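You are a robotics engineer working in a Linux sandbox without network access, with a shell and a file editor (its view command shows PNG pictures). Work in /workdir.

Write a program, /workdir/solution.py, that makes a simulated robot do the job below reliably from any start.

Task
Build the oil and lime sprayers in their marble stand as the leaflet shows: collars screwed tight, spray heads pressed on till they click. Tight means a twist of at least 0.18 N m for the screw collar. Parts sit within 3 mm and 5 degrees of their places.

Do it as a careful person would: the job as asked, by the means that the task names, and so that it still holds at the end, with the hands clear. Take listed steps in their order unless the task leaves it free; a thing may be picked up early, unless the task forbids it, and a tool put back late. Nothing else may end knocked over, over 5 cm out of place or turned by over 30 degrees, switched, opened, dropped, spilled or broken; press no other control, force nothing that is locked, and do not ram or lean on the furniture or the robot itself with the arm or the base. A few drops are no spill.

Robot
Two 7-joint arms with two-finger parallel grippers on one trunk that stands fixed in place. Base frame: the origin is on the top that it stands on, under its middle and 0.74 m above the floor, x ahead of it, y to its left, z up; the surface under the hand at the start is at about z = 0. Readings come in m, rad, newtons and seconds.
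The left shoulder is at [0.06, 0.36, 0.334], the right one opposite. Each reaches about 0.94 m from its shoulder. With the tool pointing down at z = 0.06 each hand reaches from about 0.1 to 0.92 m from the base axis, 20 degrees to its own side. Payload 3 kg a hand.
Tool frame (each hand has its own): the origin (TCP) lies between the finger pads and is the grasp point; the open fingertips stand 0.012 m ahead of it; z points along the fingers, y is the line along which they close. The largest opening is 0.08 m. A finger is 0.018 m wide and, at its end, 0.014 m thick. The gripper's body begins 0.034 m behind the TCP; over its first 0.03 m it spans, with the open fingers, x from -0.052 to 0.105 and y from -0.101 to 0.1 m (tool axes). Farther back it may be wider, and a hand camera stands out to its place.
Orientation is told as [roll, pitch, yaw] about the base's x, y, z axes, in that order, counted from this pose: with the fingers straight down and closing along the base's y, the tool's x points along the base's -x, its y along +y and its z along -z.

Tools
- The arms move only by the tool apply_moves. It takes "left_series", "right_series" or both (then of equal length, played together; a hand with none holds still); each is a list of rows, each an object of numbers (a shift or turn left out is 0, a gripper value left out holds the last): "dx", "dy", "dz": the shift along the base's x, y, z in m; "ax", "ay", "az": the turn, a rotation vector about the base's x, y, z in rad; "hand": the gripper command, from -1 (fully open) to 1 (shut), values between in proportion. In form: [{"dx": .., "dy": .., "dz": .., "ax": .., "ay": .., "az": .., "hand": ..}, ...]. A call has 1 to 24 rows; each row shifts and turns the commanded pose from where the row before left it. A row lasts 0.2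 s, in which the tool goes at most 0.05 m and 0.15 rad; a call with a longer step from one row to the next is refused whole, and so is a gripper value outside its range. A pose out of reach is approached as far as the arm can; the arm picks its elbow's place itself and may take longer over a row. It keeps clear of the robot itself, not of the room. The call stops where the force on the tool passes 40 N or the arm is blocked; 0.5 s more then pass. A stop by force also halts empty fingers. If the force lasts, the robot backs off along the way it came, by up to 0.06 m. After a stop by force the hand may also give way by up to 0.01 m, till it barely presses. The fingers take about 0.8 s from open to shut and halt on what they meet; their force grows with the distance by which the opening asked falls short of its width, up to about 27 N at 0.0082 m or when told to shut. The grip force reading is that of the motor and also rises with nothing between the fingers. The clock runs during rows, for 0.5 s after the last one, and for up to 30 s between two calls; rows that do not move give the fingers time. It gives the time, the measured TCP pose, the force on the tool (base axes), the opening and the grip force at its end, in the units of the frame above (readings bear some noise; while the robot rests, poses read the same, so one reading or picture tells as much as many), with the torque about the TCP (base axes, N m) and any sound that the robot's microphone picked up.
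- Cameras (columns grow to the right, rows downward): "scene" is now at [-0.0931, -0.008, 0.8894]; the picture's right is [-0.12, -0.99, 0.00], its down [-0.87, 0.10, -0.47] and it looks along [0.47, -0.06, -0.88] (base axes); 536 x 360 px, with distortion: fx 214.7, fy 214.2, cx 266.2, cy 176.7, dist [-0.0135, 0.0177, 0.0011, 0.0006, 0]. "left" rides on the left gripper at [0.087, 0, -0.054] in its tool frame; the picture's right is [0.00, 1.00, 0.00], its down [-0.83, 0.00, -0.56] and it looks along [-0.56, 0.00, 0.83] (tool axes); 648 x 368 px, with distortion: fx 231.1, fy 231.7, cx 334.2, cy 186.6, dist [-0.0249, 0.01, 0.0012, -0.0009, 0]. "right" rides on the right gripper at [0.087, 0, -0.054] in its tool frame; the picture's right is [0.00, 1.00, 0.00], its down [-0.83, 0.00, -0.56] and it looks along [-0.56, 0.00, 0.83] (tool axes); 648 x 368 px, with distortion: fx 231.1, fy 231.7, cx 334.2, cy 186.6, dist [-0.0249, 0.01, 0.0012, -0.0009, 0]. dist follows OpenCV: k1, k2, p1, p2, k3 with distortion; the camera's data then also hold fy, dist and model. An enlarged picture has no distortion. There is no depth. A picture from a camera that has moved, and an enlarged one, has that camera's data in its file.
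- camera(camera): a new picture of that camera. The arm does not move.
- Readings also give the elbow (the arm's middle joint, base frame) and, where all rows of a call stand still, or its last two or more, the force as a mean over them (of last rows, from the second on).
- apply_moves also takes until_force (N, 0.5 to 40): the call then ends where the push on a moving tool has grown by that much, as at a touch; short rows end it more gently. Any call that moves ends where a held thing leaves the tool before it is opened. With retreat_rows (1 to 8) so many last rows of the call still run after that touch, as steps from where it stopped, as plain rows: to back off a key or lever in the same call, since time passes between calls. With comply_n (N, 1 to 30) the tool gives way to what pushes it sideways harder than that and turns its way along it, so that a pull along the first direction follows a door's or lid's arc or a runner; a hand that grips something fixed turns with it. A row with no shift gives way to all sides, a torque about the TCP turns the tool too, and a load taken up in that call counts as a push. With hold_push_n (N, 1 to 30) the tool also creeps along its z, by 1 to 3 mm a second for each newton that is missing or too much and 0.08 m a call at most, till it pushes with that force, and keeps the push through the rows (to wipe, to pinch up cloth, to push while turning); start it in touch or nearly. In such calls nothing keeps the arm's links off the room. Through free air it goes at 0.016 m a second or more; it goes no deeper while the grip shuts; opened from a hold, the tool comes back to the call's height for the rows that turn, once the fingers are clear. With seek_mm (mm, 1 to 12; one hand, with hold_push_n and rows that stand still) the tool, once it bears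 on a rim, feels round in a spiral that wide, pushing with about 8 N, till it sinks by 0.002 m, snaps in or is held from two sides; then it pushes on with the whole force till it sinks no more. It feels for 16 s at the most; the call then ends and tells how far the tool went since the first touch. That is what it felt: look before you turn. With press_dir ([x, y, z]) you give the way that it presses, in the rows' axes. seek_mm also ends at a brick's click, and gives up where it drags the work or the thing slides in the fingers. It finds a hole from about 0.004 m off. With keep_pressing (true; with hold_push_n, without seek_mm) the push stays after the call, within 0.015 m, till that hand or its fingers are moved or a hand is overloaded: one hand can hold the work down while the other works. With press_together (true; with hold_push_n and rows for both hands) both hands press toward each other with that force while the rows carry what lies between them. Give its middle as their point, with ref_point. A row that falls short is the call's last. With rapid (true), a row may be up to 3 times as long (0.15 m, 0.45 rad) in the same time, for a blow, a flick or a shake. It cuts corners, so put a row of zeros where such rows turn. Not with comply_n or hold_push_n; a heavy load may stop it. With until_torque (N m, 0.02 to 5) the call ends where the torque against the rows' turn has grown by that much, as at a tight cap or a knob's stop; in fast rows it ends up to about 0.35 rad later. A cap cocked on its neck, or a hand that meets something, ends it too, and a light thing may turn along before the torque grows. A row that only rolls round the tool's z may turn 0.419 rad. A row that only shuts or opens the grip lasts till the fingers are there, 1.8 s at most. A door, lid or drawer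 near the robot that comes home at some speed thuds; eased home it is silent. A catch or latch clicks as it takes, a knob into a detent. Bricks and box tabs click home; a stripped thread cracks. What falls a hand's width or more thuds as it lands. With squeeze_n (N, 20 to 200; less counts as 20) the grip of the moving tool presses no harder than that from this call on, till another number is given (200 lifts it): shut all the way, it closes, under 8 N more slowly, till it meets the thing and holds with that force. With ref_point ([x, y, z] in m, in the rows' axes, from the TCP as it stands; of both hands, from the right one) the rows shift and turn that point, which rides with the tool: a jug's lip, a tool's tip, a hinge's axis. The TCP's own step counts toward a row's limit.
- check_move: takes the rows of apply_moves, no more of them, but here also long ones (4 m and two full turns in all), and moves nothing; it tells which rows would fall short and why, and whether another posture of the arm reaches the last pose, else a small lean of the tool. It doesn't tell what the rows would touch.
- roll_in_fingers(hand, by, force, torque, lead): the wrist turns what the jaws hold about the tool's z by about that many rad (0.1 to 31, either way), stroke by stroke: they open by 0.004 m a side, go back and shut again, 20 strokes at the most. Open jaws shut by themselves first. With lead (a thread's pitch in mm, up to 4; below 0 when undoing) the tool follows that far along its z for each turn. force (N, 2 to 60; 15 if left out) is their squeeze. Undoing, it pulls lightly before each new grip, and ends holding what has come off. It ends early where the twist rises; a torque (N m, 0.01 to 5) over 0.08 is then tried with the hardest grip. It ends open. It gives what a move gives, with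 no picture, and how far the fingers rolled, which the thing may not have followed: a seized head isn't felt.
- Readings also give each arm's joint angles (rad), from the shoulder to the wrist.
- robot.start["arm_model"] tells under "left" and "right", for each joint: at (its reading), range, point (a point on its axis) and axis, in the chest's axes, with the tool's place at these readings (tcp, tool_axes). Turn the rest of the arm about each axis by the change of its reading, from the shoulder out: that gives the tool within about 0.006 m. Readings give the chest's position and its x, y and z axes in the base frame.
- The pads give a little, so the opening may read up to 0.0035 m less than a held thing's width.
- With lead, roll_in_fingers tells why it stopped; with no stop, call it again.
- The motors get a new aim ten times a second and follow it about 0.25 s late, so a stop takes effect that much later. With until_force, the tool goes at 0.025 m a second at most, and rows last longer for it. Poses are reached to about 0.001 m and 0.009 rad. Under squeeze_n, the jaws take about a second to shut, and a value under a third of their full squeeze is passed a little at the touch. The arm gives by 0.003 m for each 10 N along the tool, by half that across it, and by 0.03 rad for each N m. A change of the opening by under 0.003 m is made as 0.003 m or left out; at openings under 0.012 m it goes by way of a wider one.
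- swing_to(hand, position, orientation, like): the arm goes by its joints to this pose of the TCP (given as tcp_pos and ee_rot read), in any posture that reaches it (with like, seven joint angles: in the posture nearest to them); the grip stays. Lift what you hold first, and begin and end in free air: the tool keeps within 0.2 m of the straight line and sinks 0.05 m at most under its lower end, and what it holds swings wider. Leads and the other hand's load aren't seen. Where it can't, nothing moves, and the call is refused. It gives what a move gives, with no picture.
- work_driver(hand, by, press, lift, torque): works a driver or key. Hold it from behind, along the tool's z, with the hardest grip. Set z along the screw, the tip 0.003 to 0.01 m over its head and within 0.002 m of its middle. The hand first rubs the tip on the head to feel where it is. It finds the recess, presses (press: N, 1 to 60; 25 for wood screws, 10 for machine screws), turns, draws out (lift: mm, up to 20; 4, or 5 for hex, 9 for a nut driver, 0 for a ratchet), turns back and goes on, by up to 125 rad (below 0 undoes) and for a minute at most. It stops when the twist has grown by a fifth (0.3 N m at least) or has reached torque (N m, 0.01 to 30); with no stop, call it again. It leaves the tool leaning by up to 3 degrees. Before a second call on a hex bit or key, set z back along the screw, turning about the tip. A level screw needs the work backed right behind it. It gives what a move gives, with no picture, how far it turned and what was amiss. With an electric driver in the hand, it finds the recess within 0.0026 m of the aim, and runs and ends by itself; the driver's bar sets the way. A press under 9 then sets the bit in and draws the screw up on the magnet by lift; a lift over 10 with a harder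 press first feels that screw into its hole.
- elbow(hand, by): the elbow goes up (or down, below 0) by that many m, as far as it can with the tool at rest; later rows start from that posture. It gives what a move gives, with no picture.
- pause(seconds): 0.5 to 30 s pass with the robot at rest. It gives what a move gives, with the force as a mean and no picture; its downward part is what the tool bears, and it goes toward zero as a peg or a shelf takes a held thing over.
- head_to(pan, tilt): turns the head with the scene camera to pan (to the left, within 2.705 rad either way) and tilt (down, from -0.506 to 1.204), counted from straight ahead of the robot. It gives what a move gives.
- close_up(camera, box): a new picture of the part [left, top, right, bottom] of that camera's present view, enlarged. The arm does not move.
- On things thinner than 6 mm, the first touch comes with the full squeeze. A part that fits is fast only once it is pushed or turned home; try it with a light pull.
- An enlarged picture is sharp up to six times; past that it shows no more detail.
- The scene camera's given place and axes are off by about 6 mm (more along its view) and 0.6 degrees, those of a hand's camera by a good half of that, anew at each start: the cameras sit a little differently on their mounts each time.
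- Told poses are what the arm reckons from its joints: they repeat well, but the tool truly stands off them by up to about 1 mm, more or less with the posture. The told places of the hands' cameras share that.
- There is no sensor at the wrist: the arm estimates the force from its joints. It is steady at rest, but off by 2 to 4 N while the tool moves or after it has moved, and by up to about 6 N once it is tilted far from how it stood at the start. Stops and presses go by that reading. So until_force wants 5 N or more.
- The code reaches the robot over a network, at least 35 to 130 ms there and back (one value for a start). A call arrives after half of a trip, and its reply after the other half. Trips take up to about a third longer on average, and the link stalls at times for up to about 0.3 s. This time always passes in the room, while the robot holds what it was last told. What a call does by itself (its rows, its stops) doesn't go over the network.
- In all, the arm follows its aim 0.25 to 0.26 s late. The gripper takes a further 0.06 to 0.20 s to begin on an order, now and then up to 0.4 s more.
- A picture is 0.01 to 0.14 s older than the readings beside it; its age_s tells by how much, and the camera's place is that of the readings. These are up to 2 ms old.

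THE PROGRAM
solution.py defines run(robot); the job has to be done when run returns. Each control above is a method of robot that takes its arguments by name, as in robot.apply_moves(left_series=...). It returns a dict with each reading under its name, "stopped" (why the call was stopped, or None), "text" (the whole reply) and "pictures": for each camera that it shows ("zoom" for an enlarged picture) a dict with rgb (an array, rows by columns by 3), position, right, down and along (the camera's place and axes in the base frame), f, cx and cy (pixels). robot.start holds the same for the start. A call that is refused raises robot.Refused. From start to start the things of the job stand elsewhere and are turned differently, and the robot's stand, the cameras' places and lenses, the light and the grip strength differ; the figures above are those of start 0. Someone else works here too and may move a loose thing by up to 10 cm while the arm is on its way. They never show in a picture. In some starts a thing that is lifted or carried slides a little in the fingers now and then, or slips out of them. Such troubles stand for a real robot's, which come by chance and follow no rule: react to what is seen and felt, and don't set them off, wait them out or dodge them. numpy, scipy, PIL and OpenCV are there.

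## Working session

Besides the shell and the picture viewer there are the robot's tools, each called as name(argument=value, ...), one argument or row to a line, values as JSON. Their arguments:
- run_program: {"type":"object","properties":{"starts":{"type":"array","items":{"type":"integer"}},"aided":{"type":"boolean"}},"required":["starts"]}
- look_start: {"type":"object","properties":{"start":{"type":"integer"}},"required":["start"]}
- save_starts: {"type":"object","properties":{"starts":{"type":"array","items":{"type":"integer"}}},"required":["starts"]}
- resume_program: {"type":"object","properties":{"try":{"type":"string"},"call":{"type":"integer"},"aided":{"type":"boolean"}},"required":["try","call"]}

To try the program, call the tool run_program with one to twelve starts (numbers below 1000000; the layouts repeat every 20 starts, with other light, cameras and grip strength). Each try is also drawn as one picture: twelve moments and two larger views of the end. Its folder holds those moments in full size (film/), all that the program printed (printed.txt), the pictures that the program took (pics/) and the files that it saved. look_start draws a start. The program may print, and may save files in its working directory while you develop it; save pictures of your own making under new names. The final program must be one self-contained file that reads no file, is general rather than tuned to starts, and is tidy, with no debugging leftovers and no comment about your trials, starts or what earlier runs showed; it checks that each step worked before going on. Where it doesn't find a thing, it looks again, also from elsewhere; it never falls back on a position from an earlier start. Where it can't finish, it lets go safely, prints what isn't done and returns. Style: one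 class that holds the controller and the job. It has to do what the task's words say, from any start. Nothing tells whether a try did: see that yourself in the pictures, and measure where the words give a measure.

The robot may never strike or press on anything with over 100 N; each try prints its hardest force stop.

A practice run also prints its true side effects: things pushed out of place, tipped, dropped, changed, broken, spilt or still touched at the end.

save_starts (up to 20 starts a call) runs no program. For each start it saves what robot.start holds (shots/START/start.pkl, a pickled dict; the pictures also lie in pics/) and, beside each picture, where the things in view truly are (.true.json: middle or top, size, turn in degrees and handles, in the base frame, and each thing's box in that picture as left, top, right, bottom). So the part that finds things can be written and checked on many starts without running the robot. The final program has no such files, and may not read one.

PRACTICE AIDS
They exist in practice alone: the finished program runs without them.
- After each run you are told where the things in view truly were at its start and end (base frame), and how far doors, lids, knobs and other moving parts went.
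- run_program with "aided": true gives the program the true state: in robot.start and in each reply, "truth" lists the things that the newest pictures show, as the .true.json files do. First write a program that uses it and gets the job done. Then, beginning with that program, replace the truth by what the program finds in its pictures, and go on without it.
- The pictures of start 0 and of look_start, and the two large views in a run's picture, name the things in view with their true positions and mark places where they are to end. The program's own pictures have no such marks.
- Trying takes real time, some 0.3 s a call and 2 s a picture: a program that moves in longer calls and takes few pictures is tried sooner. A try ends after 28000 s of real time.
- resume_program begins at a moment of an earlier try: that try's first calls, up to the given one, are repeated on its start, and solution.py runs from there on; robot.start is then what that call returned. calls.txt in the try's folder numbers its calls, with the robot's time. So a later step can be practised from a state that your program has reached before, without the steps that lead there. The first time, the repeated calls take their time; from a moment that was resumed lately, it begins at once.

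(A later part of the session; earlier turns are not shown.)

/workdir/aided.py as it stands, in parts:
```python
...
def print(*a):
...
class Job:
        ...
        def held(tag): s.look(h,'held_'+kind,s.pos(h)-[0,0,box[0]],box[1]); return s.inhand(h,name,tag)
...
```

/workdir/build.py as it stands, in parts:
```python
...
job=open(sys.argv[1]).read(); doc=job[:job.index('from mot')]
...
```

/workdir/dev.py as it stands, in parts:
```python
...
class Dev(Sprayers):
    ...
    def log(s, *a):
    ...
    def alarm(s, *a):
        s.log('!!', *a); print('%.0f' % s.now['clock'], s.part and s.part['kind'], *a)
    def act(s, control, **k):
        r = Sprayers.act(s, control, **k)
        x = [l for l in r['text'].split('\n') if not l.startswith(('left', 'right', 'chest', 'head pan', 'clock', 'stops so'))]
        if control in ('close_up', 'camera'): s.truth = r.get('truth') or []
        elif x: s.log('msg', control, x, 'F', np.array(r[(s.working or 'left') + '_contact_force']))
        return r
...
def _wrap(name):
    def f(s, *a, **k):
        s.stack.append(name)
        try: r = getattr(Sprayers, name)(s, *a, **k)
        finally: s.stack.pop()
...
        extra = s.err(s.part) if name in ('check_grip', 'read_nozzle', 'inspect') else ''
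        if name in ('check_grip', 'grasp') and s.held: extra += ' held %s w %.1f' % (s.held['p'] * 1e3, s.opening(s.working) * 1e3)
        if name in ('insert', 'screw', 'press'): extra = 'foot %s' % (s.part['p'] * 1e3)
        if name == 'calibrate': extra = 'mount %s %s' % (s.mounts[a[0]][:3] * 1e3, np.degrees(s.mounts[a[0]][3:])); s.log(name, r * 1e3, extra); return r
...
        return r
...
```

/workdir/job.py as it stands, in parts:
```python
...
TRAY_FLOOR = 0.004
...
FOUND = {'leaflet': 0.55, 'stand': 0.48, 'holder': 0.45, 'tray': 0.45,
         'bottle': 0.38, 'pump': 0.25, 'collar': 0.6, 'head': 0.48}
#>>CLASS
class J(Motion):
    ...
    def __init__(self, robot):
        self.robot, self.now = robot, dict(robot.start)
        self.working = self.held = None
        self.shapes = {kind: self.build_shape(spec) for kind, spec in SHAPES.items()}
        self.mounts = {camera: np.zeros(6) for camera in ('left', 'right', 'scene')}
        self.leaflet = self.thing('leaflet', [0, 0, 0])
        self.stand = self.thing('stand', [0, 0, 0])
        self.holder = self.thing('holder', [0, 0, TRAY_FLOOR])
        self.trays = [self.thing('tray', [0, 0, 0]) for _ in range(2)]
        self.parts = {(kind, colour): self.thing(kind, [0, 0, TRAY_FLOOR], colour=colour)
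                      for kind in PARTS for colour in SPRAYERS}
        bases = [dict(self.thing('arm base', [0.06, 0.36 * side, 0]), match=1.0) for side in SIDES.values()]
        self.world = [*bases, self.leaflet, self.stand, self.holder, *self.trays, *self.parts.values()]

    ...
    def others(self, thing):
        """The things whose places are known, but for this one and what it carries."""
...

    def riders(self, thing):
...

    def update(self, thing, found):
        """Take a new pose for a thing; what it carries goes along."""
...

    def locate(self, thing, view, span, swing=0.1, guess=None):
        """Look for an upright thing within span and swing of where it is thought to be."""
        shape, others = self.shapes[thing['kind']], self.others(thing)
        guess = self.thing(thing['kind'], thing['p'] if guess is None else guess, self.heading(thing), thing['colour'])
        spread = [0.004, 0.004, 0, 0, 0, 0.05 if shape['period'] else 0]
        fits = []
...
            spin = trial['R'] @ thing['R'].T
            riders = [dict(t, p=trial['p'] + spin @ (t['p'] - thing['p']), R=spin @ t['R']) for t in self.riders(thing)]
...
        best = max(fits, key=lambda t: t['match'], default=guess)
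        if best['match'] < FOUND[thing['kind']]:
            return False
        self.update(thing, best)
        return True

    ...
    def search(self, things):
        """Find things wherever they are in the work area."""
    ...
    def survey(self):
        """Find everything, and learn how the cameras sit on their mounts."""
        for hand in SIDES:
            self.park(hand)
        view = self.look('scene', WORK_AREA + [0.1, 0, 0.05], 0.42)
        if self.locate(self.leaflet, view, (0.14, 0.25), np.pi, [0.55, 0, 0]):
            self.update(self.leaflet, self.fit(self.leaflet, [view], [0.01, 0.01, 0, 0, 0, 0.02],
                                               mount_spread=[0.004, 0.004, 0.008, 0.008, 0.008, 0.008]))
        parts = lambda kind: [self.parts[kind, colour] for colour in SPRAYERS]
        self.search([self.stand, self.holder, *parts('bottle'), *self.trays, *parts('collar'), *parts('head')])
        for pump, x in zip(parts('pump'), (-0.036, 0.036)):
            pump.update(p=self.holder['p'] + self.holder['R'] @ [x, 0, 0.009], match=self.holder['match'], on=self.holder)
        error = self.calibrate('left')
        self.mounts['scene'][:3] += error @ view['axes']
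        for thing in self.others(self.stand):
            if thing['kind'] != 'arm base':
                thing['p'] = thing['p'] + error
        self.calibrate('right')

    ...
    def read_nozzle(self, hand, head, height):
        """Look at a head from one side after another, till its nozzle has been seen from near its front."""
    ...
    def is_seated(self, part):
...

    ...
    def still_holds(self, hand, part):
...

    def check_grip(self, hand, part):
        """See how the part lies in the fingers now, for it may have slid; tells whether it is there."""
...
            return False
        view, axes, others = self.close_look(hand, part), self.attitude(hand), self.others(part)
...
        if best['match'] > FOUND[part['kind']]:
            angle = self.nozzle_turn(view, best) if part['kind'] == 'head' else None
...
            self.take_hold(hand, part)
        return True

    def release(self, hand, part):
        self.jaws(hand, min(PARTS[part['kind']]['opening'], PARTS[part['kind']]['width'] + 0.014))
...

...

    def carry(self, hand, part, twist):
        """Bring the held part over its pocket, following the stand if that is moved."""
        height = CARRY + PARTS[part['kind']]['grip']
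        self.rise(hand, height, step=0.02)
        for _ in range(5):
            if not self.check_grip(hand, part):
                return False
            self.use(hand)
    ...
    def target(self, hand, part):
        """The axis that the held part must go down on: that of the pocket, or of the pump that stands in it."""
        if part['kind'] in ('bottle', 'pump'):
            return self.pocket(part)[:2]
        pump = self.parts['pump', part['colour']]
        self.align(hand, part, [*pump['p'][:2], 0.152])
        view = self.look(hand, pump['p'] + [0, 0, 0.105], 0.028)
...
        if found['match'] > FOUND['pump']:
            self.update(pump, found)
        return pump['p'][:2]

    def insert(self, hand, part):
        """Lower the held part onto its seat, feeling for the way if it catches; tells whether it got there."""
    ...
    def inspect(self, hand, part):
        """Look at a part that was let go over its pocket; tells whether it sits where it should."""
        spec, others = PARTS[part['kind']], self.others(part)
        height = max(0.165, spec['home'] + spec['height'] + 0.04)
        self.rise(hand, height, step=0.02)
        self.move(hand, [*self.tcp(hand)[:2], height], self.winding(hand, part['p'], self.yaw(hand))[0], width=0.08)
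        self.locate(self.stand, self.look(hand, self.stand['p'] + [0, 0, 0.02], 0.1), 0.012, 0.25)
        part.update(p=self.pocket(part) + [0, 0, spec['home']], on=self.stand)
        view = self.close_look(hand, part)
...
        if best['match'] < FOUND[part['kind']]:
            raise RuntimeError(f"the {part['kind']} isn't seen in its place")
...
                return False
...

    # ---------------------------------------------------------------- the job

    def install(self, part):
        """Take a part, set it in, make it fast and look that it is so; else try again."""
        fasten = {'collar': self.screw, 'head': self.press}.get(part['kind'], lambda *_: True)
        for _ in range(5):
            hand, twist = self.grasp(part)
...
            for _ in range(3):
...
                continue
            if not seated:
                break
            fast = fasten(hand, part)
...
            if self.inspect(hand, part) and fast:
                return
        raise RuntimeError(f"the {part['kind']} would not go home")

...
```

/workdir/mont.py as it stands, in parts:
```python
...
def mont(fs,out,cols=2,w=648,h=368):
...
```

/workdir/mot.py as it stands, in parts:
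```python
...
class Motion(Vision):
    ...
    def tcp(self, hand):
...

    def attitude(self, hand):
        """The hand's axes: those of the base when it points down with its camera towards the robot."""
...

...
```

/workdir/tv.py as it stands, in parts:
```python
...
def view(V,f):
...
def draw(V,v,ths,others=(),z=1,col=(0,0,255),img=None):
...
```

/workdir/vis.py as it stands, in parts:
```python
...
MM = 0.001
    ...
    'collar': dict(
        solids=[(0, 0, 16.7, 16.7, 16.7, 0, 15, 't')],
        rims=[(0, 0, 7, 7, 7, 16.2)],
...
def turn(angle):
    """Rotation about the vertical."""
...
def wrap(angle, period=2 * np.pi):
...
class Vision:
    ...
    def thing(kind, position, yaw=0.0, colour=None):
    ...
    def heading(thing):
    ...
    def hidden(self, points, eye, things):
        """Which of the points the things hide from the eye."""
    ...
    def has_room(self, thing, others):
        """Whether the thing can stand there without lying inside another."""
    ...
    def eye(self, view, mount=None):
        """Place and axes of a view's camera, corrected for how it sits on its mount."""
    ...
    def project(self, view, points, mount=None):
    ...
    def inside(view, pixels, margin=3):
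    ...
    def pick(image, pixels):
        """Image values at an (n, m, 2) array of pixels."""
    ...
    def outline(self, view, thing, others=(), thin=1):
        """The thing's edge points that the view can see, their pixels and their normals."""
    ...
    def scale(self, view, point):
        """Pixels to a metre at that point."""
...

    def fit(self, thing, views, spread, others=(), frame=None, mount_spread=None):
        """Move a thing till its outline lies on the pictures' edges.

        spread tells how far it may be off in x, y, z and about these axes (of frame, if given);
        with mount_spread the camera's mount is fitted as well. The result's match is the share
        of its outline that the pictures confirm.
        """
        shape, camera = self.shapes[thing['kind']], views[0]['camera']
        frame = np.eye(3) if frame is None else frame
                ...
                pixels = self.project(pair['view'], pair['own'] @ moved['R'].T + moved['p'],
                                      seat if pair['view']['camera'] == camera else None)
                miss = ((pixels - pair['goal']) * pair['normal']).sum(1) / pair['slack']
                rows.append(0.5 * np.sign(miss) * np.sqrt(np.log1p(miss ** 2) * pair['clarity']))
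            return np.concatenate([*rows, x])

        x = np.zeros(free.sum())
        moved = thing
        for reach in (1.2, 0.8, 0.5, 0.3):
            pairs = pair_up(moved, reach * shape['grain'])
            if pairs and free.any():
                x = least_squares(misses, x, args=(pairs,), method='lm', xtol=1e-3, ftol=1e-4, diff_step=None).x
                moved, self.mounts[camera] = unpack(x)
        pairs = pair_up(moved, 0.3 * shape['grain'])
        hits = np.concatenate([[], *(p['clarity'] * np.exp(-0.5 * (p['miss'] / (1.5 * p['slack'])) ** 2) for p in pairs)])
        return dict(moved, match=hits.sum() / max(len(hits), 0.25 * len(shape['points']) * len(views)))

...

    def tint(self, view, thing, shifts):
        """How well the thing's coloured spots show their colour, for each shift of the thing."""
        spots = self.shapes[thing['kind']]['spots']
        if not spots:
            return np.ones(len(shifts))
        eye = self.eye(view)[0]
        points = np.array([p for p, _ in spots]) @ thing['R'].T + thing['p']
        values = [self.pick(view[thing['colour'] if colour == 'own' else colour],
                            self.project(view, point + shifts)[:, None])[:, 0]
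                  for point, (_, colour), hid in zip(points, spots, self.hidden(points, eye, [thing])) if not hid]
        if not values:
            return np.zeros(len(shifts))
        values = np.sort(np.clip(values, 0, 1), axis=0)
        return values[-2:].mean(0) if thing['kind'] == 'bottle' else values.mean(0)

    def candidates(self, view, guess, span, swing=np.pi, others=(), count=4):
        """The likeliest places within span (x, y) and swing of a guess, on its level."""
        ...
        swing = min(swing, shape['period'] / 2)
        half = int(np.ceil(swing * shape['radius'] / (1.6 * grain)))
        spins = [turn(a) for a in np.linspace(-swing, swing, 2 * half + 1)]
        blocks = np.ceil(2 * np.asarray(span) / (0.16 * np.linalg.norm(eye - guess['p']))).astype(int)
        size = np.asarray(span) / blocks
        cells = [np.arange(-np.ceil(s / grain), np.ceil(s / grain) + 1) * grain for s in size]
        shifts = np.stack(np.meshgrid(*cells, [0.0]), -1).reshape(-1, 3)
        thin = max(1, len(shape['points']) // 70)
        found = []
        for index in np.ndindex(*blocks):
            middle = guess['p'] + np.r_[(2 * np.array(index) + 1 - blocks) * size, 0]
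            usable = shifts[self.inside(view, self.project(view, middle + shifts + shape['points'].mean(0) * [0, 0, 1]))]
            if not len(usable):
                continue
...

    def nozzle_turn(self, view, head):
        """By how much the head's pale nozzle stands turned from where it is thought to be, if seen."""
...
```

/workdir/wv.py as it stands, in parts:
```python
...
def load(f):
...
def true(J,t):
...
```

View /workdir/my/m.png

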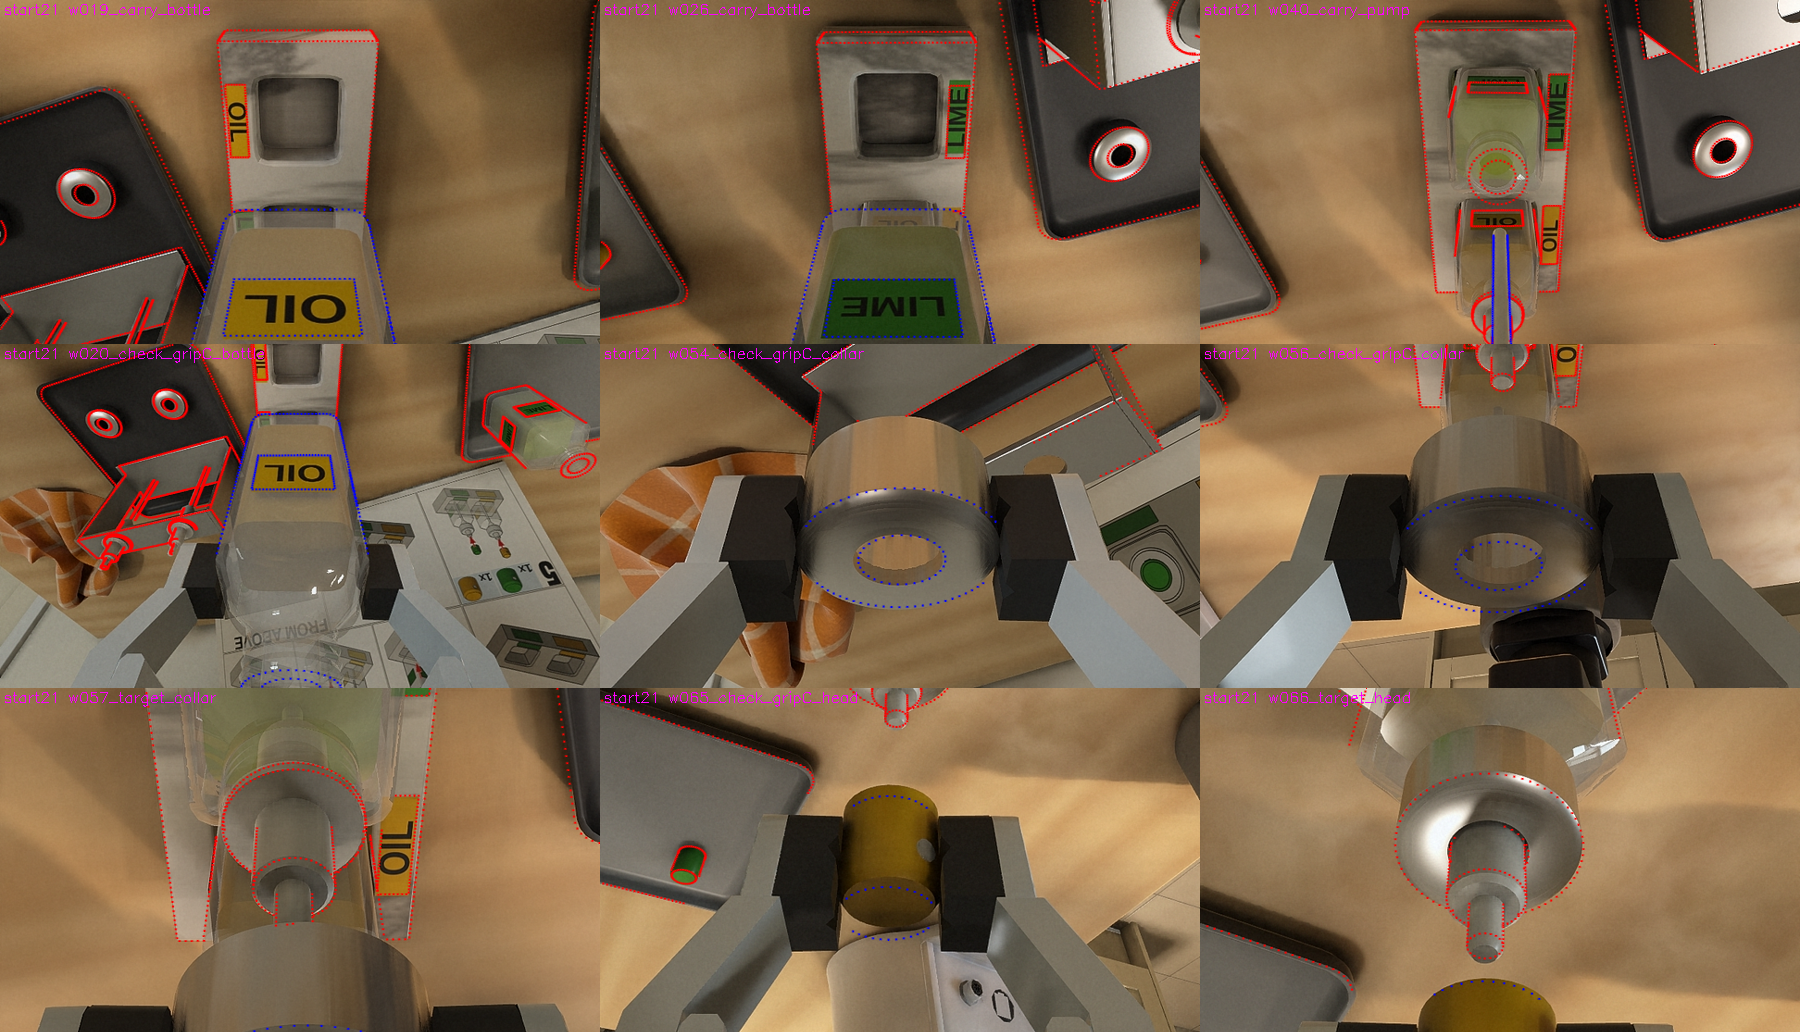

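```bash
cd /workdir; python3 - <<'E'
s=open('vis.py').read()
s=s.replace("def fit(self, thing, views, spread, others=(), frame=None, mount_spread=None):","def fit(self, thing, views, spread, others=(), frame=None, mount_spread=None, reaches=(1.2, 0.8, 0.5, 0.3)):")
s=s.replace("        for reach in (1.2, 0.8, 0.5, 0.3):\n","        for reach in reaches:\n")
s=s.replace('''    def tint(self, view, thing, shifts):
        """How well the thing's coloured spots show their colour, for each shift of the thing."""
        spots = self.shapes[thing['kind']]['spots']
        if not spots:
            return np.ones(len(shifts))
''','''    def agreement(self, view, field, points, normals, shifts):
        """How well an outline runs along the picture's edges, for each shift of it."""
        doubled = np.c_[normals[:, 0] ** 2 - normals[:, 1] ** 2, 2 * normals[:, 0] * normals[:, 1]]
        return (self.pick(field, self.project(view, points + shifts[:, None])) * doubled).sum((1, 2)) / len(points)

    def refine(self, thing, view, ranges, spread, others, frame=None):
        """Fit a thing after trying every small shift of it within the ranges in x, y and z (of frame, if given)."""
        shape, frame = self.shapes[thing['kind']], np.eye(3) if frame is None else frame
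        step = shape['grain'] / 4
        cells = [np.arange(np.ceil(low / step), high / step + 0.5) * step for low, high in ranges]
        shifts = np.stack(np.meshgrid(*cells), -1).reshape(-1, 3)
        points, _, normals = self.outline(view, thing, [*others, *view['blockers']], max(1, len(shape['points']) // 150))
        if not len(points):
            return dict(thing, match=0.0)
        field = self.field(view, step * self.scale(view, thing['p']) / 2)
        scores = np.concatenate([self.agreement(view, field, points, normals, shifts[k:k + 4000] @ frame.T)
                                 for k in range(0, len(shifts), 4000)])
        scores -= 0.002 * ((shifts / np.maximum(spread[:3], MM / 10)) ** 2).sum(1)
        moved = dict(thing, p=thing['p'] + frame @ shifts[scores.argmax()])
        return self.fit(moved, [view], spread, others, frame, reaches=(0.5, 0.3))

    def tint(self, view, thing, shifts, others):
        """How well the thing's coloured spots show their colour, for each shift of the thing."""
        spots = self.shapes[thing['kind']]['spots']
        if not spots:
            return np.ones(len(shifts))
''')
s=s.replace("""zip(points, spots, self.hidden(points, eye, [thing])) if not hid]
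        if not values:
            return np.zeros(len(shifts))""","""zip(points, spots, self.hidden(points, eye, [thing, *others])) if not hid]
        if not values:
            return np.ones(len(shifts))""")
a=s.index("        found = []\n        for index in np.ndindex"); b=s.index("    def nozzle_turn")
s=s[:a]+'''        is_wide = np.max(span) > 0.03
        screens = [] if is_wide else [*others, *view['blockers']]
        found = []
        for index in np.ndindex(*blocks):
            middle = guess['p'] + np.r_[(2 * np.array(index) + 1 - blocks) * size, 0]
            usable = shifts[self.inside(view, self.project(view, middle + shifts + shape['points'].mean(0) * [0, 0, 1]))]
            if not len(usable):
                continue
            field = self.field(view, 0.5 * grain * self.scale(view, middle))
            for spin in spins:
                trial = dict(guess, p=middle, R=spin @ guess['R'])
                tint = self.tint(view, trial, usable, screens)
                tried, tint = usable[tint > 0.4], tint[tint > 0.4]
                if not len(tried):
                    continue
                points, _, normals = self.outline(view, trial, screens, thin)
                if not len(points):
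                    continue
                for stride, keep in ((5, max(20, len(tried) // 12)), (1, 3)):
                    score = self.agreement(view, field, points[::stride], normals[::stride], tried) * tint
                    best = np.argsort(-score)[:keep]
                    tried, tint, score = tried[best], tint[best], score[best]
                found += [dict(trial, p=middle + shift, match=s) for shift, s in zip(tried, score)]
        chosen = []
        for trial in sorted(found, key=lambda t: -t['match']):
            if len(chosen) == count:
                break
            if any(np.linalg.norm(trial['p'] - t['p']) < 2.5 * grain for t in chosen):
                continue
            points = shape['points'][::thin] @ trial['R'].T + trial['p']
            if not is_wide or (self.has_room(trial, others) and self.hidden(points, eye, others).mean() < 0.8):
                chosen.append(trial)
        return chosen

'''+s[b:]
s=s.replace("""        solids=[(0, 0, 16.7, 16.7, 16.7, 0, 15, 't')],""","""        solids=[(0, 0, 17, 17, 17, 0.3, 14, 'fs'), (0, 0, 16.6, 16.6, 16.6, 14, 15, 't')],""")
open('vis.py','w').write(s)
s=open('job.py').read()
s=s.replace('''            fits.append(self.fit(trial, [view], spread, others + riders))
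''','''            rough = self.fit(trial, [view], spread, others + riders)
            reach = 1.5 * shape['grain']
            fits += [rough, self.refine(rough, view, [(-reach, reach)] * 2 + [(0, 0)], spread, others + riders)]
''')
open('job.py','w').write(s)
E
cat > t11.py <<'E'
from wv import *
ims=[]
for f in sorted(glob.glob('runs/022*/w*_carry_*')+glob.glob('runs/022*/w*_inspect_*')):
    J,v,t=load(f); tr=true(J,J.stand); t0=time.time()
    J.update(J.stand,dict(J.stand,p=tr['p']+[0.3e-3,-1e-3,0]))
    ok=J.locate(J.stand,v,0.012,0.2); print(f[-24:-4],ok,(J.stand['p']-tr['p'])*1e3,'%.2f %.1fs'%(J.stand['match'],time.time()-t0))
for f in sorted(glob.glob('runs/022*/w*_check_grip*')):
    J,v,t=load(f); h=v['camera']; A=J.attitude(h); out=f[-26:-4]
    for sx in(0.0005,0.003):
        b=J.refine(t,v,[(-.003,.003),(-.001,.001),(-.01,.002)],[sx,.0005,.004,0,0,.02*(t['kind']=='bottle')],J.others(t),A); out+=' %s m%.2f'%((b['p']-J.tcp(h))@A*1e3,b['match'])
    c=J.fit(b,[v],[.003,.0005,.004,0,0.05,.02*(t['kind']=='bottle')],J.others(t),A,reaches=(.5,.3))
    print(out,'tilt',np.degrees(Rotation.from_matrix(A.T@c['R']).as_rotvec()),'m%.2f'%c['match'])
    if t['kind'] in('collar','head') and len(ims)<6: ims.append(draw(J,v,[b],z=1.6)[60:540,250:790])
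mont(ims,'my/m.png',3,540,480)
E
OMP_NUM_THREADS=1 python3 t11.py
```

```text
21/w019_carry_bottle True [ 0.3 -1.3  0. ] 0.80 0.1s
/w021_inspect_bottle True [ 0.2 -1.5  0. ] 0.81 0.1s
21/w026_carry_bottle True [-0.1 -1.2  0. ] 0.87 0.1s
/w028_inspect_bottle True [-0.2 -1.4  0. ] 0.78 0.1s
rt21/w033_carry_pump True [ 0.6 -1.5  0. ] 0.83 0.1s
21/w035_inspect_pump True [ 0.5 -1.5  0. ] 0.79 0.1s
rt21/w040_carry_pump True [ 0.6 -1.2  0. ] 0.81 0.1s
21/w042_inspect_pump True [ 0.4 -0.9  0. ] 0.82 0.1s
21/w047_carry_collar True [ 0.7 -1.2  0. ] 0.81 0.1s
/w050_inspect_collar False [ 0.3 -1.   0. ] 0.81 0.0s
21/w055_carry_collar True [ 0.5 -1.   0. ] 0.82 0.1s
/w058_inspect_collar True [ 0.3 -0.1  0. ] 0.73 0.1s
rt21/w064_carry_head True [-0.2 -0.5  0. ] 0.68 0.1s
21/w067_inspect_head True [-0.2 -0.4  0. ] 0.68 0.1s
018_check_gripC_bottle [  1.4  -0.3 -77.6] m0.70 [  1.4  -0.3 -77.5] m0.70 tilt [ -0.   -0.2 -89.7] m0.71
020_check_gripC_bottle [  1.7  -0.5 -77. ] m0.72 [  1.5  -0.5 -76.8] m0.73 tilt [ -0.1  -0.2 -90.3] m0.73
025_check_gripC_bottle [  0.8   0.3 -77.2] m0.76 [  0.6   0.3 -76.8] m0.79 tilt [   0.3   -0.5 -179.9] m0.78
027_check_gripC_bottle [  0.7  -0.3 -76.8] m0.65 [  0.8  -0.3 -76.9] m0.65 tilt [  -0.8   -0.4 -179.8] m0.67
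/w032_check_gripC_pump [  -0.3   -0.1 -108.6] m0.56 [  -0.7   -0.1 -108.3] m0.57 tilt [ 0.3  2.9 -4.8] m0.61
/w034_check_gripC_pump [  -0.     0.1 -108.1] m0.58 [  -0.1    0.1 -108.1] m0.58 tilt [ 0.4 -0.9 -4.8] m0.59
/w039_check_gripC_pump [  -0.7    0.8 -109. ] m0.65 [  -0.9    0.8 -108.9] m0.66 tilt [  2.9  -0.1 175. ] m0.67
/w041_check_gripC_pump [  -1.3    0.4 -109.3] m0.60 [  -1.5    0.4 -109.1] m0.61 tilt [ -0.4  -0.3 175. ] m0.60
046_check_gripC_collar [ -0.1  -0.1 -14.5] m0.72 [ -0.2  -0.1 -14.4] m0.73 tilt [-0.3 -1.6 30.1] m0.82
048_check_gripC_collar [ -0.3  -0.5 -14.1] m0.68 [ -0.5  -0.5 -14. ] m0.68 tilt [-0.3 -1.5 30.1] m0.76
054_check_gripC_collar [  0.4  -0.5 -15.1] m0.76 [  0.4  -0.5 -15.1] m0.76 tilt [-0.6 -1.  35.2] m0.85
056_check_gripC_collar [ -1.3  -0.  -15.2] m0.67 [ -1.3  -0.  -15.2] m0.67 tilt [-0.6 -1.  35.2] m0.78
/w063_check_gripC_head [ -0.3  -0.6 -14.1] m0.72 [ -1.4  -0.5 -13.5] m0.75 tilt [  -2.1    0.8 -129.9] m0.84
/w065_check_gripC_head [ -1.1  -0.1 -16. ] m0.67 [ -1.6  -0.  -15.6] m0.69 tilt [  -2.6    1.  -130.9] m0.84
```

View /workdir/my/m.png

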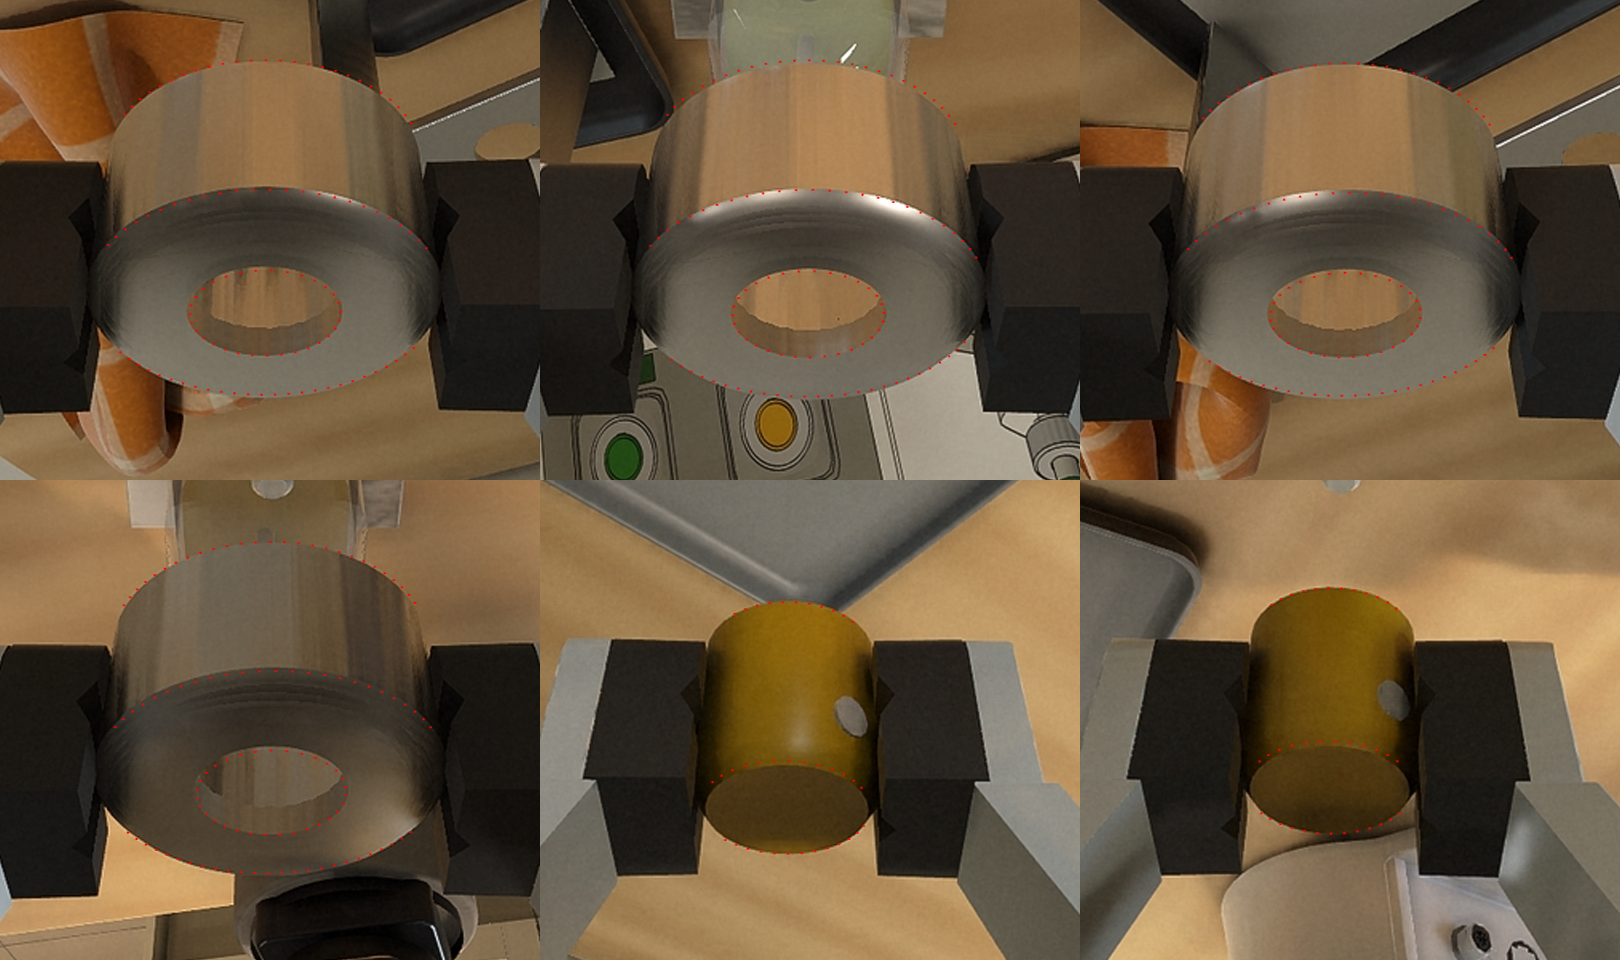

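```bash
cd /workdir; cat > t12.py <<'E'
from wv import *
J,v,t=load(glob.glob('runs/022*/w050*')[0]); S=J.stand; print(J.tint(v,S,np.zeros((1,3)),J.others(S)),[(r['kind'],r['p']*1e3) for r in J.riders(S)])
P=np.array([p for p,_ in J.shapes['stand']['spots']])@S['R'].T+S['p']; print(J.project(v,P),J.hidden(P,J.eye(v)[0],J.others(S)),J.hidden(P,J.eye(v)[0],J.riders(S)))
E
python3 t12.py
python3 - <<'E'
s=open('/workdir/job.py').read()
def rep(a,b):
    global s
    assert s.count(a)==1,(s.count(a),a); s=s.replace(a,b)
rep("""        fits = []
        for trial in self.candidates(view, guess, np.ones(2) * span, swing, others, 6 if np.max(span) > 0.03 else 2):""",
"""        if np.max(span) > 0.03:
            trials = self.candidates(view, guess, np.ones(2) * span, swing, others, 6)
        else:
            trials = self.candidates(view, guess, np.ones(2) * span, swing, others + self.riders(thing), 2)
        fits = []
        for trial in trials:""")
rep("""(0.14, 0.25), np.pi, [0.55, 0, 0])""","""(0.14, 0.25), 0.7, [0.55, 0, 0])""")
rep("self.thing('leaflet', [0, 0, 0])","self.thing('leaflet', [0, 0, 0], -np.pi / 2)")
rep("""        spread = [0.0007, 0.0005, 0.003, 0, 0, 0.02 if part['kind'] == 'bottle' else 0]
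        grain = self.shapes[part['kind']]['grain']
        fits = [self.fit(dict(part, p=part['p'] - [0, 0, slide]), [view], spread, others, axes)
                for slide in np.arange(0, 0.011, 1.5 * grain)]
        best = max(fits, key=lambda t: t['match'])
""","""        spread = [0.002, 0.001, 0.004, 0, 0, 0.02 if part['kind'] == 'bottle' else 0]
        best = self.refine(part, view, [(-0.006, 0.006), (-0.001, 0.001), (-0.01, 0.004)], spread, others, axes)
""")
rep("part.update(p=best['p'], R=best['R'] @ turn(angle or 0.0))","part.update(best, R=best['R'] @ turn(angle or 0.0))")
rep("""        found = self.fit(pump, [view], [0.001, 0.001, 0, 0, 0, 0], self.others(pump))
""","""        found = self.refine(pump, view, [(-0.003, 0.003)] * 2 + [(0, 0)], [0.001, 0.001, 0, 0, 0, 0], self.others(pump))
""")
rep("""        spread = [0.0007, 0.0007, 0.003, 0, 0, 0.02 if part['kind'] == 'bottle' else 0]
        fits = [self.fit(dict(part, p=part['p'] + [0, 0, high]), [view], spread, others)
                for high in np.arange(0, 0.02, 1.5 * self.shapes[part['kind']]['grain'])]
        best = max(fits, key=lambda t: t['match'])
""","""        spread = [0.001, 0.001, 0.008, 0, 0, 0.02 if part['kind'] == 'bottle' else 0]
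        best = self.refine(part, view, [(-0.002, 0.002)] * 2 + [(-0.002, 0.022)], spread, others)
""")
rep("""        self.update(part, best)
        if part['kind'] == 'head':
            if not self.read_nozzle(hand, part, height) or abs(wrap(self.heading(part) - self.heading(self.stand))) > 0.045:
                return False
        return abs(part['p'][2] - spec['home']) < 0.002
""","""        self.update(part, best)
        if abs(part['p'][2] - spec['home']) > 0.002:
            return False
        part['p'][2] = spec['home']
        return part['kind'] != 'head' or (self.read_nozzle(hand, part, height)
                                          and abs(wrap(self.heading(part) - self.heading(self.stand))) < 0.045)
""")
rep("""            seated = self.is_seated(part)
            for _ in range(3):
                if not seated and self.carry(hand, part, twist):
                    seated = self.insert(hand, part)
            if not self.still_holds(hand, part):
                self.release(hand, part)
                part['p'] = np.r_[part['p'][:2], TRAY_FLOOR]
                self.search([part])
                continue
""","""            seated = self.is_seated(part)
            for _ in range(3):
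                if not seated and self.still_holds(hand, part) and self.carry(hand, part, twist):
                    seated = self.insert(hand, part)
            if not self.still_holds(hand, part):
                self.give_up_grip(hand, part)
                continue
""")
rep("""    # ---------------------------------------------------------------- setting it in
""","""    def give_up_grip(self, hand, part):
        \"\"\"The part has slipped out: it is next looked for under the hand, on what it was lifted from.\"\"\"
        source = self.held['source']
        self.held = None
        part['p'] = np.r_[self.tcp(hand)[:2], source[2]]

    # ---------------------------------------------------------------- setting it in
""")
rep("'collar': 0.6,","'collar': 0.5,")
open('/workdir/job.py','w').write(s)
s=open('/workdir/dev.py').read()
s=s.replace("        if name in ('close_look', 'overviews'): return r\n","        if name in ('close_look', 'overviews', 'target'): return r\n        if name == 'plan': s.log('plan %s %.2f %.2f' % r); return r\n")
s=s.replace("elif x: s.log('msg', control, x,","elif x: s.log('msg', control, [l[:75] for l in x],")
s=s.replace("(s.alarm if r is False or r is np.False_ else s.log)(name, r, extra)","(s.alarm if r is False or r is np.False_ else s.log)(name, r if name != 'grasp' else '', extra)")
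s=s.replace("print('%.0f' % s.now['clock'], s.part and s.part['kind'], *a)","print('%.0f' % s.now['clock'], s.part and s.part['kind'], *a[:1], end='; ')")
open('/workdir/dev.py','w').write(s)
E
python3 build.py job.py dev.py
```

```text
[0.2] [('bottle', array([254.6, -27.7,   8.4])), ('bottle', array([321.7, -45.1,   8.2])), ('pump', array([252.5, -26.8,  17.3])), ('pump', array([323.6, -46. ,  17.5]))]
[[326.2 269.4]
 [353.2 226.7]
 [395.9 159. ]
 [435.9  95.6]] [False False False False] [ True False  True  True]
1069 lines
```

run_program(
  starts=[42,43,45,46],
  aided=true,
)

```text
start 42: the program ran to its end; ended at 605 s after 362 calls; force stops 3, the hardest at 42 N; side effects: none; picture: runs/023_start42/film.png
truly, at the start (base frame, m): marble stand middle [0.293, 0.024, 0.015], turned -7.0 degrees; oil sprayer bottle middle [0.351, 0.253, 0.056], turned -81.0 degrees; spray pump middle [0.365, -0.167, 0.074], turned -92.0 degrees; lime juice bottle middle [0.365, 0.165, 0.056], turned -81.0 degrees; spray pump middle [0.363, -0.239, 0.074], turned -92.0 degrees; screw collar middle [0.275, -0.161, 0.012], turned -92.0 degrees; yellow spray head middle [0.277, 0.155, 0.013], turned -81.0 degrees; screw collar middle [0.273, -0.241, 0.012], turned -92.0 degrees; green spray head middle [0.264, 0.234, 0.013], turned -81.0 degrees; sprayer leaflet middle [0.577, -0.003, 0.133], turned -93.0 degrees; pump holder middle [0.364, -0.203, 0.056], turned -92.0 degrees; orange napkin middle [0.464, -0.425, 0.019], its own corners [[0.526, -0.39, 0.018], [0.559, -0.511, 0.021], [0.444, -0.545, 0.001], [0.387, -0.32, 0.001]], 38% lying open; black tray middle [0.319, -0.202, 0.007], turned -92.0 degrees; grey tray middle [0.318, 0.203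, 0.007], turned -81.0 degrees
truly, at the end (base frame, m): marble stand middle [0.293, 0.025, 0.015], turned -7.0 degrees; oil sprayer bottle middle [0.256, 0.03, 0.06], turned 173.0 degrees; spray pump middle [0.33, 0.021, 0.079], turned -101.0 degrees; lime juice bottle middle [0.33, 0.021, 0.06], turned -96.0 degrees; spray pump middle [0.256, 0.03, 0.079], turned -99.0 degrees; screw collar middle [0.256, 0.03, 0.109], turned -62.0 degrees; yellow spray head middle [0.256, 0.03, 0.139], turned -7.0 degrees; screw collar middle [0.33, 0.021, 0.109], turned 115.0 degrees; green spray head middle [0.264, 0.234, 0.013], turned -81.0 degrees
498 head press; 504 head inspect; 522 head press; 547 head press; 570 head press; 594 head press; Stopped: the head would not go home.
Not done: oil head, lime head.

start 43: the program ran to its end; ended at 616 s after 339 calls; force stops 0; side effects: none; picture: runs/023_start43/film.png
truly, at the start (base frame, m): marble stand middle [0.327, -0.002, 0.015], turned -156.0 degrees; oil sprayer bottle middle [0.365, 0.238, 0.056], turned -95.0 degrees; spray pump middle [0.36, -0.162, 0.074], turned -83.0 degrees; lime juice bottle middle [0.357, 0.148, 0.056], turned -95.0 degrees; spray pump middle [0.369, -0.233, 0.074], turned -83.0 degrees; screw collar middle [0.27, -0.169, 0.012], turned -83.0 degrees; screw collar middle [0.28, -0.248, 0.012], turned -83.0 degrees; green spray head middle [0.277, 0.24, 0.013], turned -95.0 degrees; sprayer leaflet middle [0.559, -0.058, 0.133], turned -94.0 degrees; pump holder middle [0.364, -0.198, 0.056], turned -83.0 degrees; grey tray middle [0.321, 0.196, 0.007], turned -95.0 degrees; black tray middle [0.319, -0.203, 0.007], turned -83.0 degrees; orange napkin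 middle [0.464, -0.425, 0.019], its own corners [[0.526, -0.39, 0.018], [0.559, -0.511, 0.021], [0.444, -0.545, 0.001], [0.387, -0.32, 0.001]], 38% lying open
truly, at the end (base frame, m): marble stand middle [0.325, 0.0, 0.015], turned -160.0 degrees; oil sprayer bottle middle [0.36, 0.013, 0.06], turned 19.0 degrees; spray pump middle [0.359, 0.013, 0.079], turned -65.0 degrees; lime juice bottle middle [0.29, -0.013, 0.06], turned -159.0 degrees; spray pump middle [0.29, -0.013, 0.079], turned -67.0 degrees; screw collar middle [0.29, -0.013, 0.109], turned -47.0 degrees; yellow spray head middle [0.359, 0.013, 0.139], turned -159.0 degrees; screw collar middle [0.36, 0.013, 0.109], turned 126.0 degrees; green spray head middle [0.29, -0.013, 0.139], turned -158.0 degrees
485 head look_round; 539 head inspect;

start 45: the program ran to its end; ended at 315 s after 208 calls; force stops 0; side effects: none; picture: runs/023_start45/film.png
truly, at the start (base frame, m): marble stand middle [0.287, -0.013, 0.015], turned 91.0 degrees; oil sprayer bottle middle [0.365, 0.261, 0.056], turned -87.0 degrees; spray pump middle [0.37, -0.169, 0.074], turned -90.0 degrees; lime juice bottle middle [0.369, 0.171, 0.056], turned -87.0 degrees; spray pump middle [0.37, -0.241, 0.074], turned -90.0 degrees; screw collar middle [0.28, -0.165, 0.012], turned -90.0 degrees; yellow spray head middle [0.281, 0.172, 0.013], turned -87.0 degrees; screw collar middle [0.28, -0.245, 0.012], turned -90.0 degrees; green spray head middle [0.277, 0.252, 0.013], turned -87.0 degrees; sprayer leaflet middle [0.561, -0.001, 0.133], turned -89.0 degrees; grey tray middle [0.327, 0.214, 0.007], turned -87.0 degrees; pump holder middle [0.37, -0.205, 0.056], turned -90.0 degrees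; orange napkin middle [0.464, -0.425, 0.019], its own corners [[0.526, -0.39, 0.018], [0.559, -0.511, 0.021], [0.444, -0.545, 0.001], [0.387, -0.32, 0.001]], 38% lying open
truly, at the end (base frame, m): marble stand middle [0.287, -0.013, 0.015], turned 91.0 degrees; oil sprayer bottle middle [0.287, -0.05, 0.06], turned -88.0 degrees; spray pump middle [0.287, -0.05, 0.079], turned -177.0 degrees; lime juice bottle middle [0.286, 0.023, 0.06], turned -89.0 degrees; spray pump middle [0.287, 0.024, 0.079], turned 179.0 degrees; screw collar middle [0.287, -0.05, 0.109], turned -58.0 degrees; yellow spray head middle [0.281, 0.172, 0.013], turned -87.0 degrees; screw collar middle [0.28, -0.245, 0.012], turned -90.0 degrees; green spray head middle [0.277, 0.252, 0.013], turned -87.0 degrees
Stopped: no hand can get at the collar.
Not done: lime collar, oil head, lime head.

start 46: the program ran to its end; ended at 595 s after 309 calls; force stops 0; side effects: none; picture: runs/023_start46/film.png
truly, at the start (base frame, m): marble stand middle [0.345, 0.11, 0.015], turned -14.0 degrees; oil sprayer bottle middle [0.365, 0.32, 0.056], turned -90.0 degrees; spray pump middle [0.371, -0.116, 0.074], turned -89.0 degrees; lime juice bottle middle [0.365, 0.23, 0.056], turned -90.0 degrees; spray pump middle [0.373, -0.188, 0.074], turned -89.0 degrees; screw collar middle [0.281, -0.114, 0.012], turned -89.0 degrees; yellow spray head middle [0.277, 0.235, 0.013], turned -90.0 degrees; screw collar middle [0.283, -0.194, 0.012], turned -89.0 degrees; green spray head middle [0.277, 0.315, 0.013], turned -90.0 degrees; sprayer leaflet middle [0.563, 0.118, 0.133], turned -86.0 degrees; pump holder middle [0.372, -0.152, 0.056], turned -89.0 degrees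; black tray middle [0.327, -0.153, 0.007], turned -89.0 degrees; grey tray middle [0.325, 0.275, 0.007], turned -90.0 degrees; orange napkin middle [0.464, -0.375, 0.019], its own corners [[0.526, -0.34, 0.018], [0.559, -0.461, 0.021], [0.444, -0.495, 0.001], [0.387, -0.27, 0.001]], 38% lying open
truly, at the end (base frame, m): marble stand middle [0.345, 0.11, 0.015], turned -16.0 degrees; oil sprayer bottle middle [0.309, 0.121, 0.06], turned -106.0 degrees; spray pump middle [0.309, 0.121, 0.079], turned -102.0 degrees; lime juice bottle middle [0.38, 0.1, 0.06], turned -105.0 degrees; spray pump middle [0.38, 0.101, 0.079], turned -102.0 degrees; screw collar middle [0.309, 0.121, 0.109], turned -87.0 degrees; yellow spray head middle [0.309, 0.121, 0.139], turned -17.0 degrees; screw collar middle [0.38, 0.1, 0.109], turned 91.0 degrees; green spray head middle [0.38, 0.101, 0.139], turned -17.0 degrees
```

```bash
cd /workdir; cat > sec.sh <<'E'
#!/bin/bash
# sec.sh run from to : log lines between sim times
awk -v a=$2 -v b=$3 '$1+0>=a && $1+0<=b' runs/$1*/log.txt | grep -v " look [0-9]" | grep -v -E "upd (tray|holder)" | sed -E 's/apply_moves //; s/the force on the tool changed by.*'"'"'/force/; s/ +/ /g' | cut -c1-${4:-150}
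E
chmod +x sec.sh; ./sec.sh 023_start42 485 523 200; echo; ./sec.sh 023_start43 528 541; echo; ./sec.sh 023_start45 300 320; grep -h "NOT LOC\|SHORT" runs/023*/log.txt | cut -c1-140
```

```text
 487.0 upd pump/y at [254.3 28.4 18. ] -7deg m0.61 ERR [-1.7 -0.6 -0. ] 
 489.3 msg ['stopped in row 3 (right hand): force] F [-0.5 0.9 0.2]
 491.9 msg ['the right tool went since the first touch: [0.0, -0.001, -0.0088]', 'heard: snap', 'stopped in row 3 (right hand): it sank and bears again, or is held from two'] F [-0.5 0.8 2.1]
 491.9 insert True foot [255. 28.1 131.2]
 497.7 !! press False foot [255.5 30.1 126.7]
 501.5 SHORT right [255.5 30.9 188. ] [254.7 29.3 174.1] () 2.14
 502.5 upd stand/- at [292.1 24.2 0. ] -7deg m0.64 ERR [-0.9 -0.8 0. ] 0.1
 502.5 upd head/y at [254.9 28.8 130. ] -7deg m0.78 ERR [-1.1 -0.2 0. ] 2.1
 503.9 upd head/y at [255.1 28.5 130. ] -7deg m0.80 ERR [-0.9 -0.5 0. ] 2.1
 503.9 read_nozzle True head/y at [255.1 28.5 130. ] -10deg m0.80 ERR [-0.9 -0.5 0. ] -1.4
 503.9 !! inspect False head/y at [255.1 28.5 130. ] -10deg m0.80 ERR [-0.9 -0.5 0. ] -1.4
 503.9 plan right 1.39 1.57
 507.7 upd stand/- at [292.4 24.2 0. ] -7deg m0.62 ERR [-0.6 -0.8 0. ] 0.0
 507.7 look_round True 
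 509.1 upd head/y at [255.1 28.8 130. ] -10deg m0.79 ERR [-0.9 -0.2 -0. ] -1.4
 509.1 read_nozzle True head/y at [255.1 28.8 130. ] -9deg m0.79 ERR [-0.9 -0.2 -0. ] 0.1
 509.1 plan right 1.41 1.57
 512.7 upd head/y at [255.1 28.6 130. ] -9deg m0.75 ERR [-0.9 -0.4 -0. ] 0.1
 516.5 grasp held [ -0.1 -0.4 -15.4] w 18.1
 522.2 !! press False foot [255.9 31.2 127.1]

 528.5 msg ['the right tool went since the first touch: [0.0, -0.0022, 0.0001]'] F [-0.4 2.6 8.7]
 528.5 insert True foot [358. 7.8 133.1]
 532.8 msg ['heard: snap'] F [-2.1 3.7 21.9]
 532.8 press True foot [358.2 8.9 129.1]
 536.4 SHORT right [360.7 9.8 188. ] [360. 7.6 180.1] () -0.75
 537.9 upd stand/- at [324. -2.3 0. ] -159deg m0.69 ERR [-1. -2.3 0. ] 0.6
 537.9 upd head/y at [358.3 10.8 130.8] -160deg m0.78 ERR [-0.7 -2.2 0.8] -7.7
 539.1 upd head/y at [359. 10.1 130. ] -160deg m0.69 ERR [-0. -2.9 0. ] -7.7
 539.1 read_nozzle True head/y at [359. 10.1 130. ] -153deg m0.69 ERR [-0. -2.9 0. ] -1.2
 539.1 !! inspect False head/y at [359. 10.1 130. ] -153deg m0.69 ERR [-0. -2.9 0. ] -1.2
 539.1 plan right -0.67 2.01

 303.7 upd stand/- at [287.5 -13.2 0. ] 91deg m0.76 ERR [ 0.5 -0.2 0. ] 0.2
 303.7 upd collar/y at [286.9 -51.6 99.2] -105deg m0.66 ERR [-0.1 -1.6 -1.8] 
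 303.7 inspect True collar/y at [286.9 -51.6 101. ] -105deg m0.66 ERR [-0.1 -1.6 0. ] 
 303.7 ==== collar green
  65.1   NOT LOCATED bottle/g at [367.1 163.8   4. ] 9deg m0.52 ERR [ 2.1 -1.2  0. ] -0.3 (0.11, 3.141592653589793)
 501.5  SHORT right [255.5  30.9 188. ] [254.7  29.3 174.1] () 2.14
 526.0  SHORT right [255.7  31.  188. ] [254.8  29.1 173. ] () 1.45
  66.5   NOT LOCATED bottle/g at [358.8 147.6   4. ] -5deg m0.59 ERR [ 1.8 -0.4  0. ] -0.4 (0.11, 3.141592653589793)
 482.0  NOT LOCATED head/y at [270.6 158.5   4. ] -94deg m0.79 (0.004, 0.05)
 485.2   NOT LOCATED head/y at [270.6 158.5   4. ] -94deg m0.79 ERR [-84.4 -33.5   0. ] 3.5 (0.015,)
 536.4  SHORT right [360.7   9.8 188. ] [360.    7.6 180.1] () -0.75
 608.0  SHORT right [290.5 -12.8 188. ] [289.8 -14.5 179.8] () -0.41
  63.5   NOT LOCATED bottle/g at [370.7 171.7   4. ] 2deg m0.54 ERR [1.7 0.7 0. ] -1.1 (0.11, 3.141592653589793)
   7.7  NOT LOCATED leaflet/- at [0. 0. 0.] -90deg m0.00 ((0.14, 0.25), 0.7, [0.55, 0, 0])
  63.5   NOT LOCATED bottle/g at [364.  227.9   4. ] 1deg m0.49 ERR [-1.  -2.1  0. ] 0.6 (0.11, 3.141592653589793)
 531.0  SHORT right [309.1 123.7 188. ] [307.9 122.6 176.2] () 2.15
 586.1  SHORT right [380.8 100.4 188. ] [380.6  99.9 179.7] () 2.14
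```

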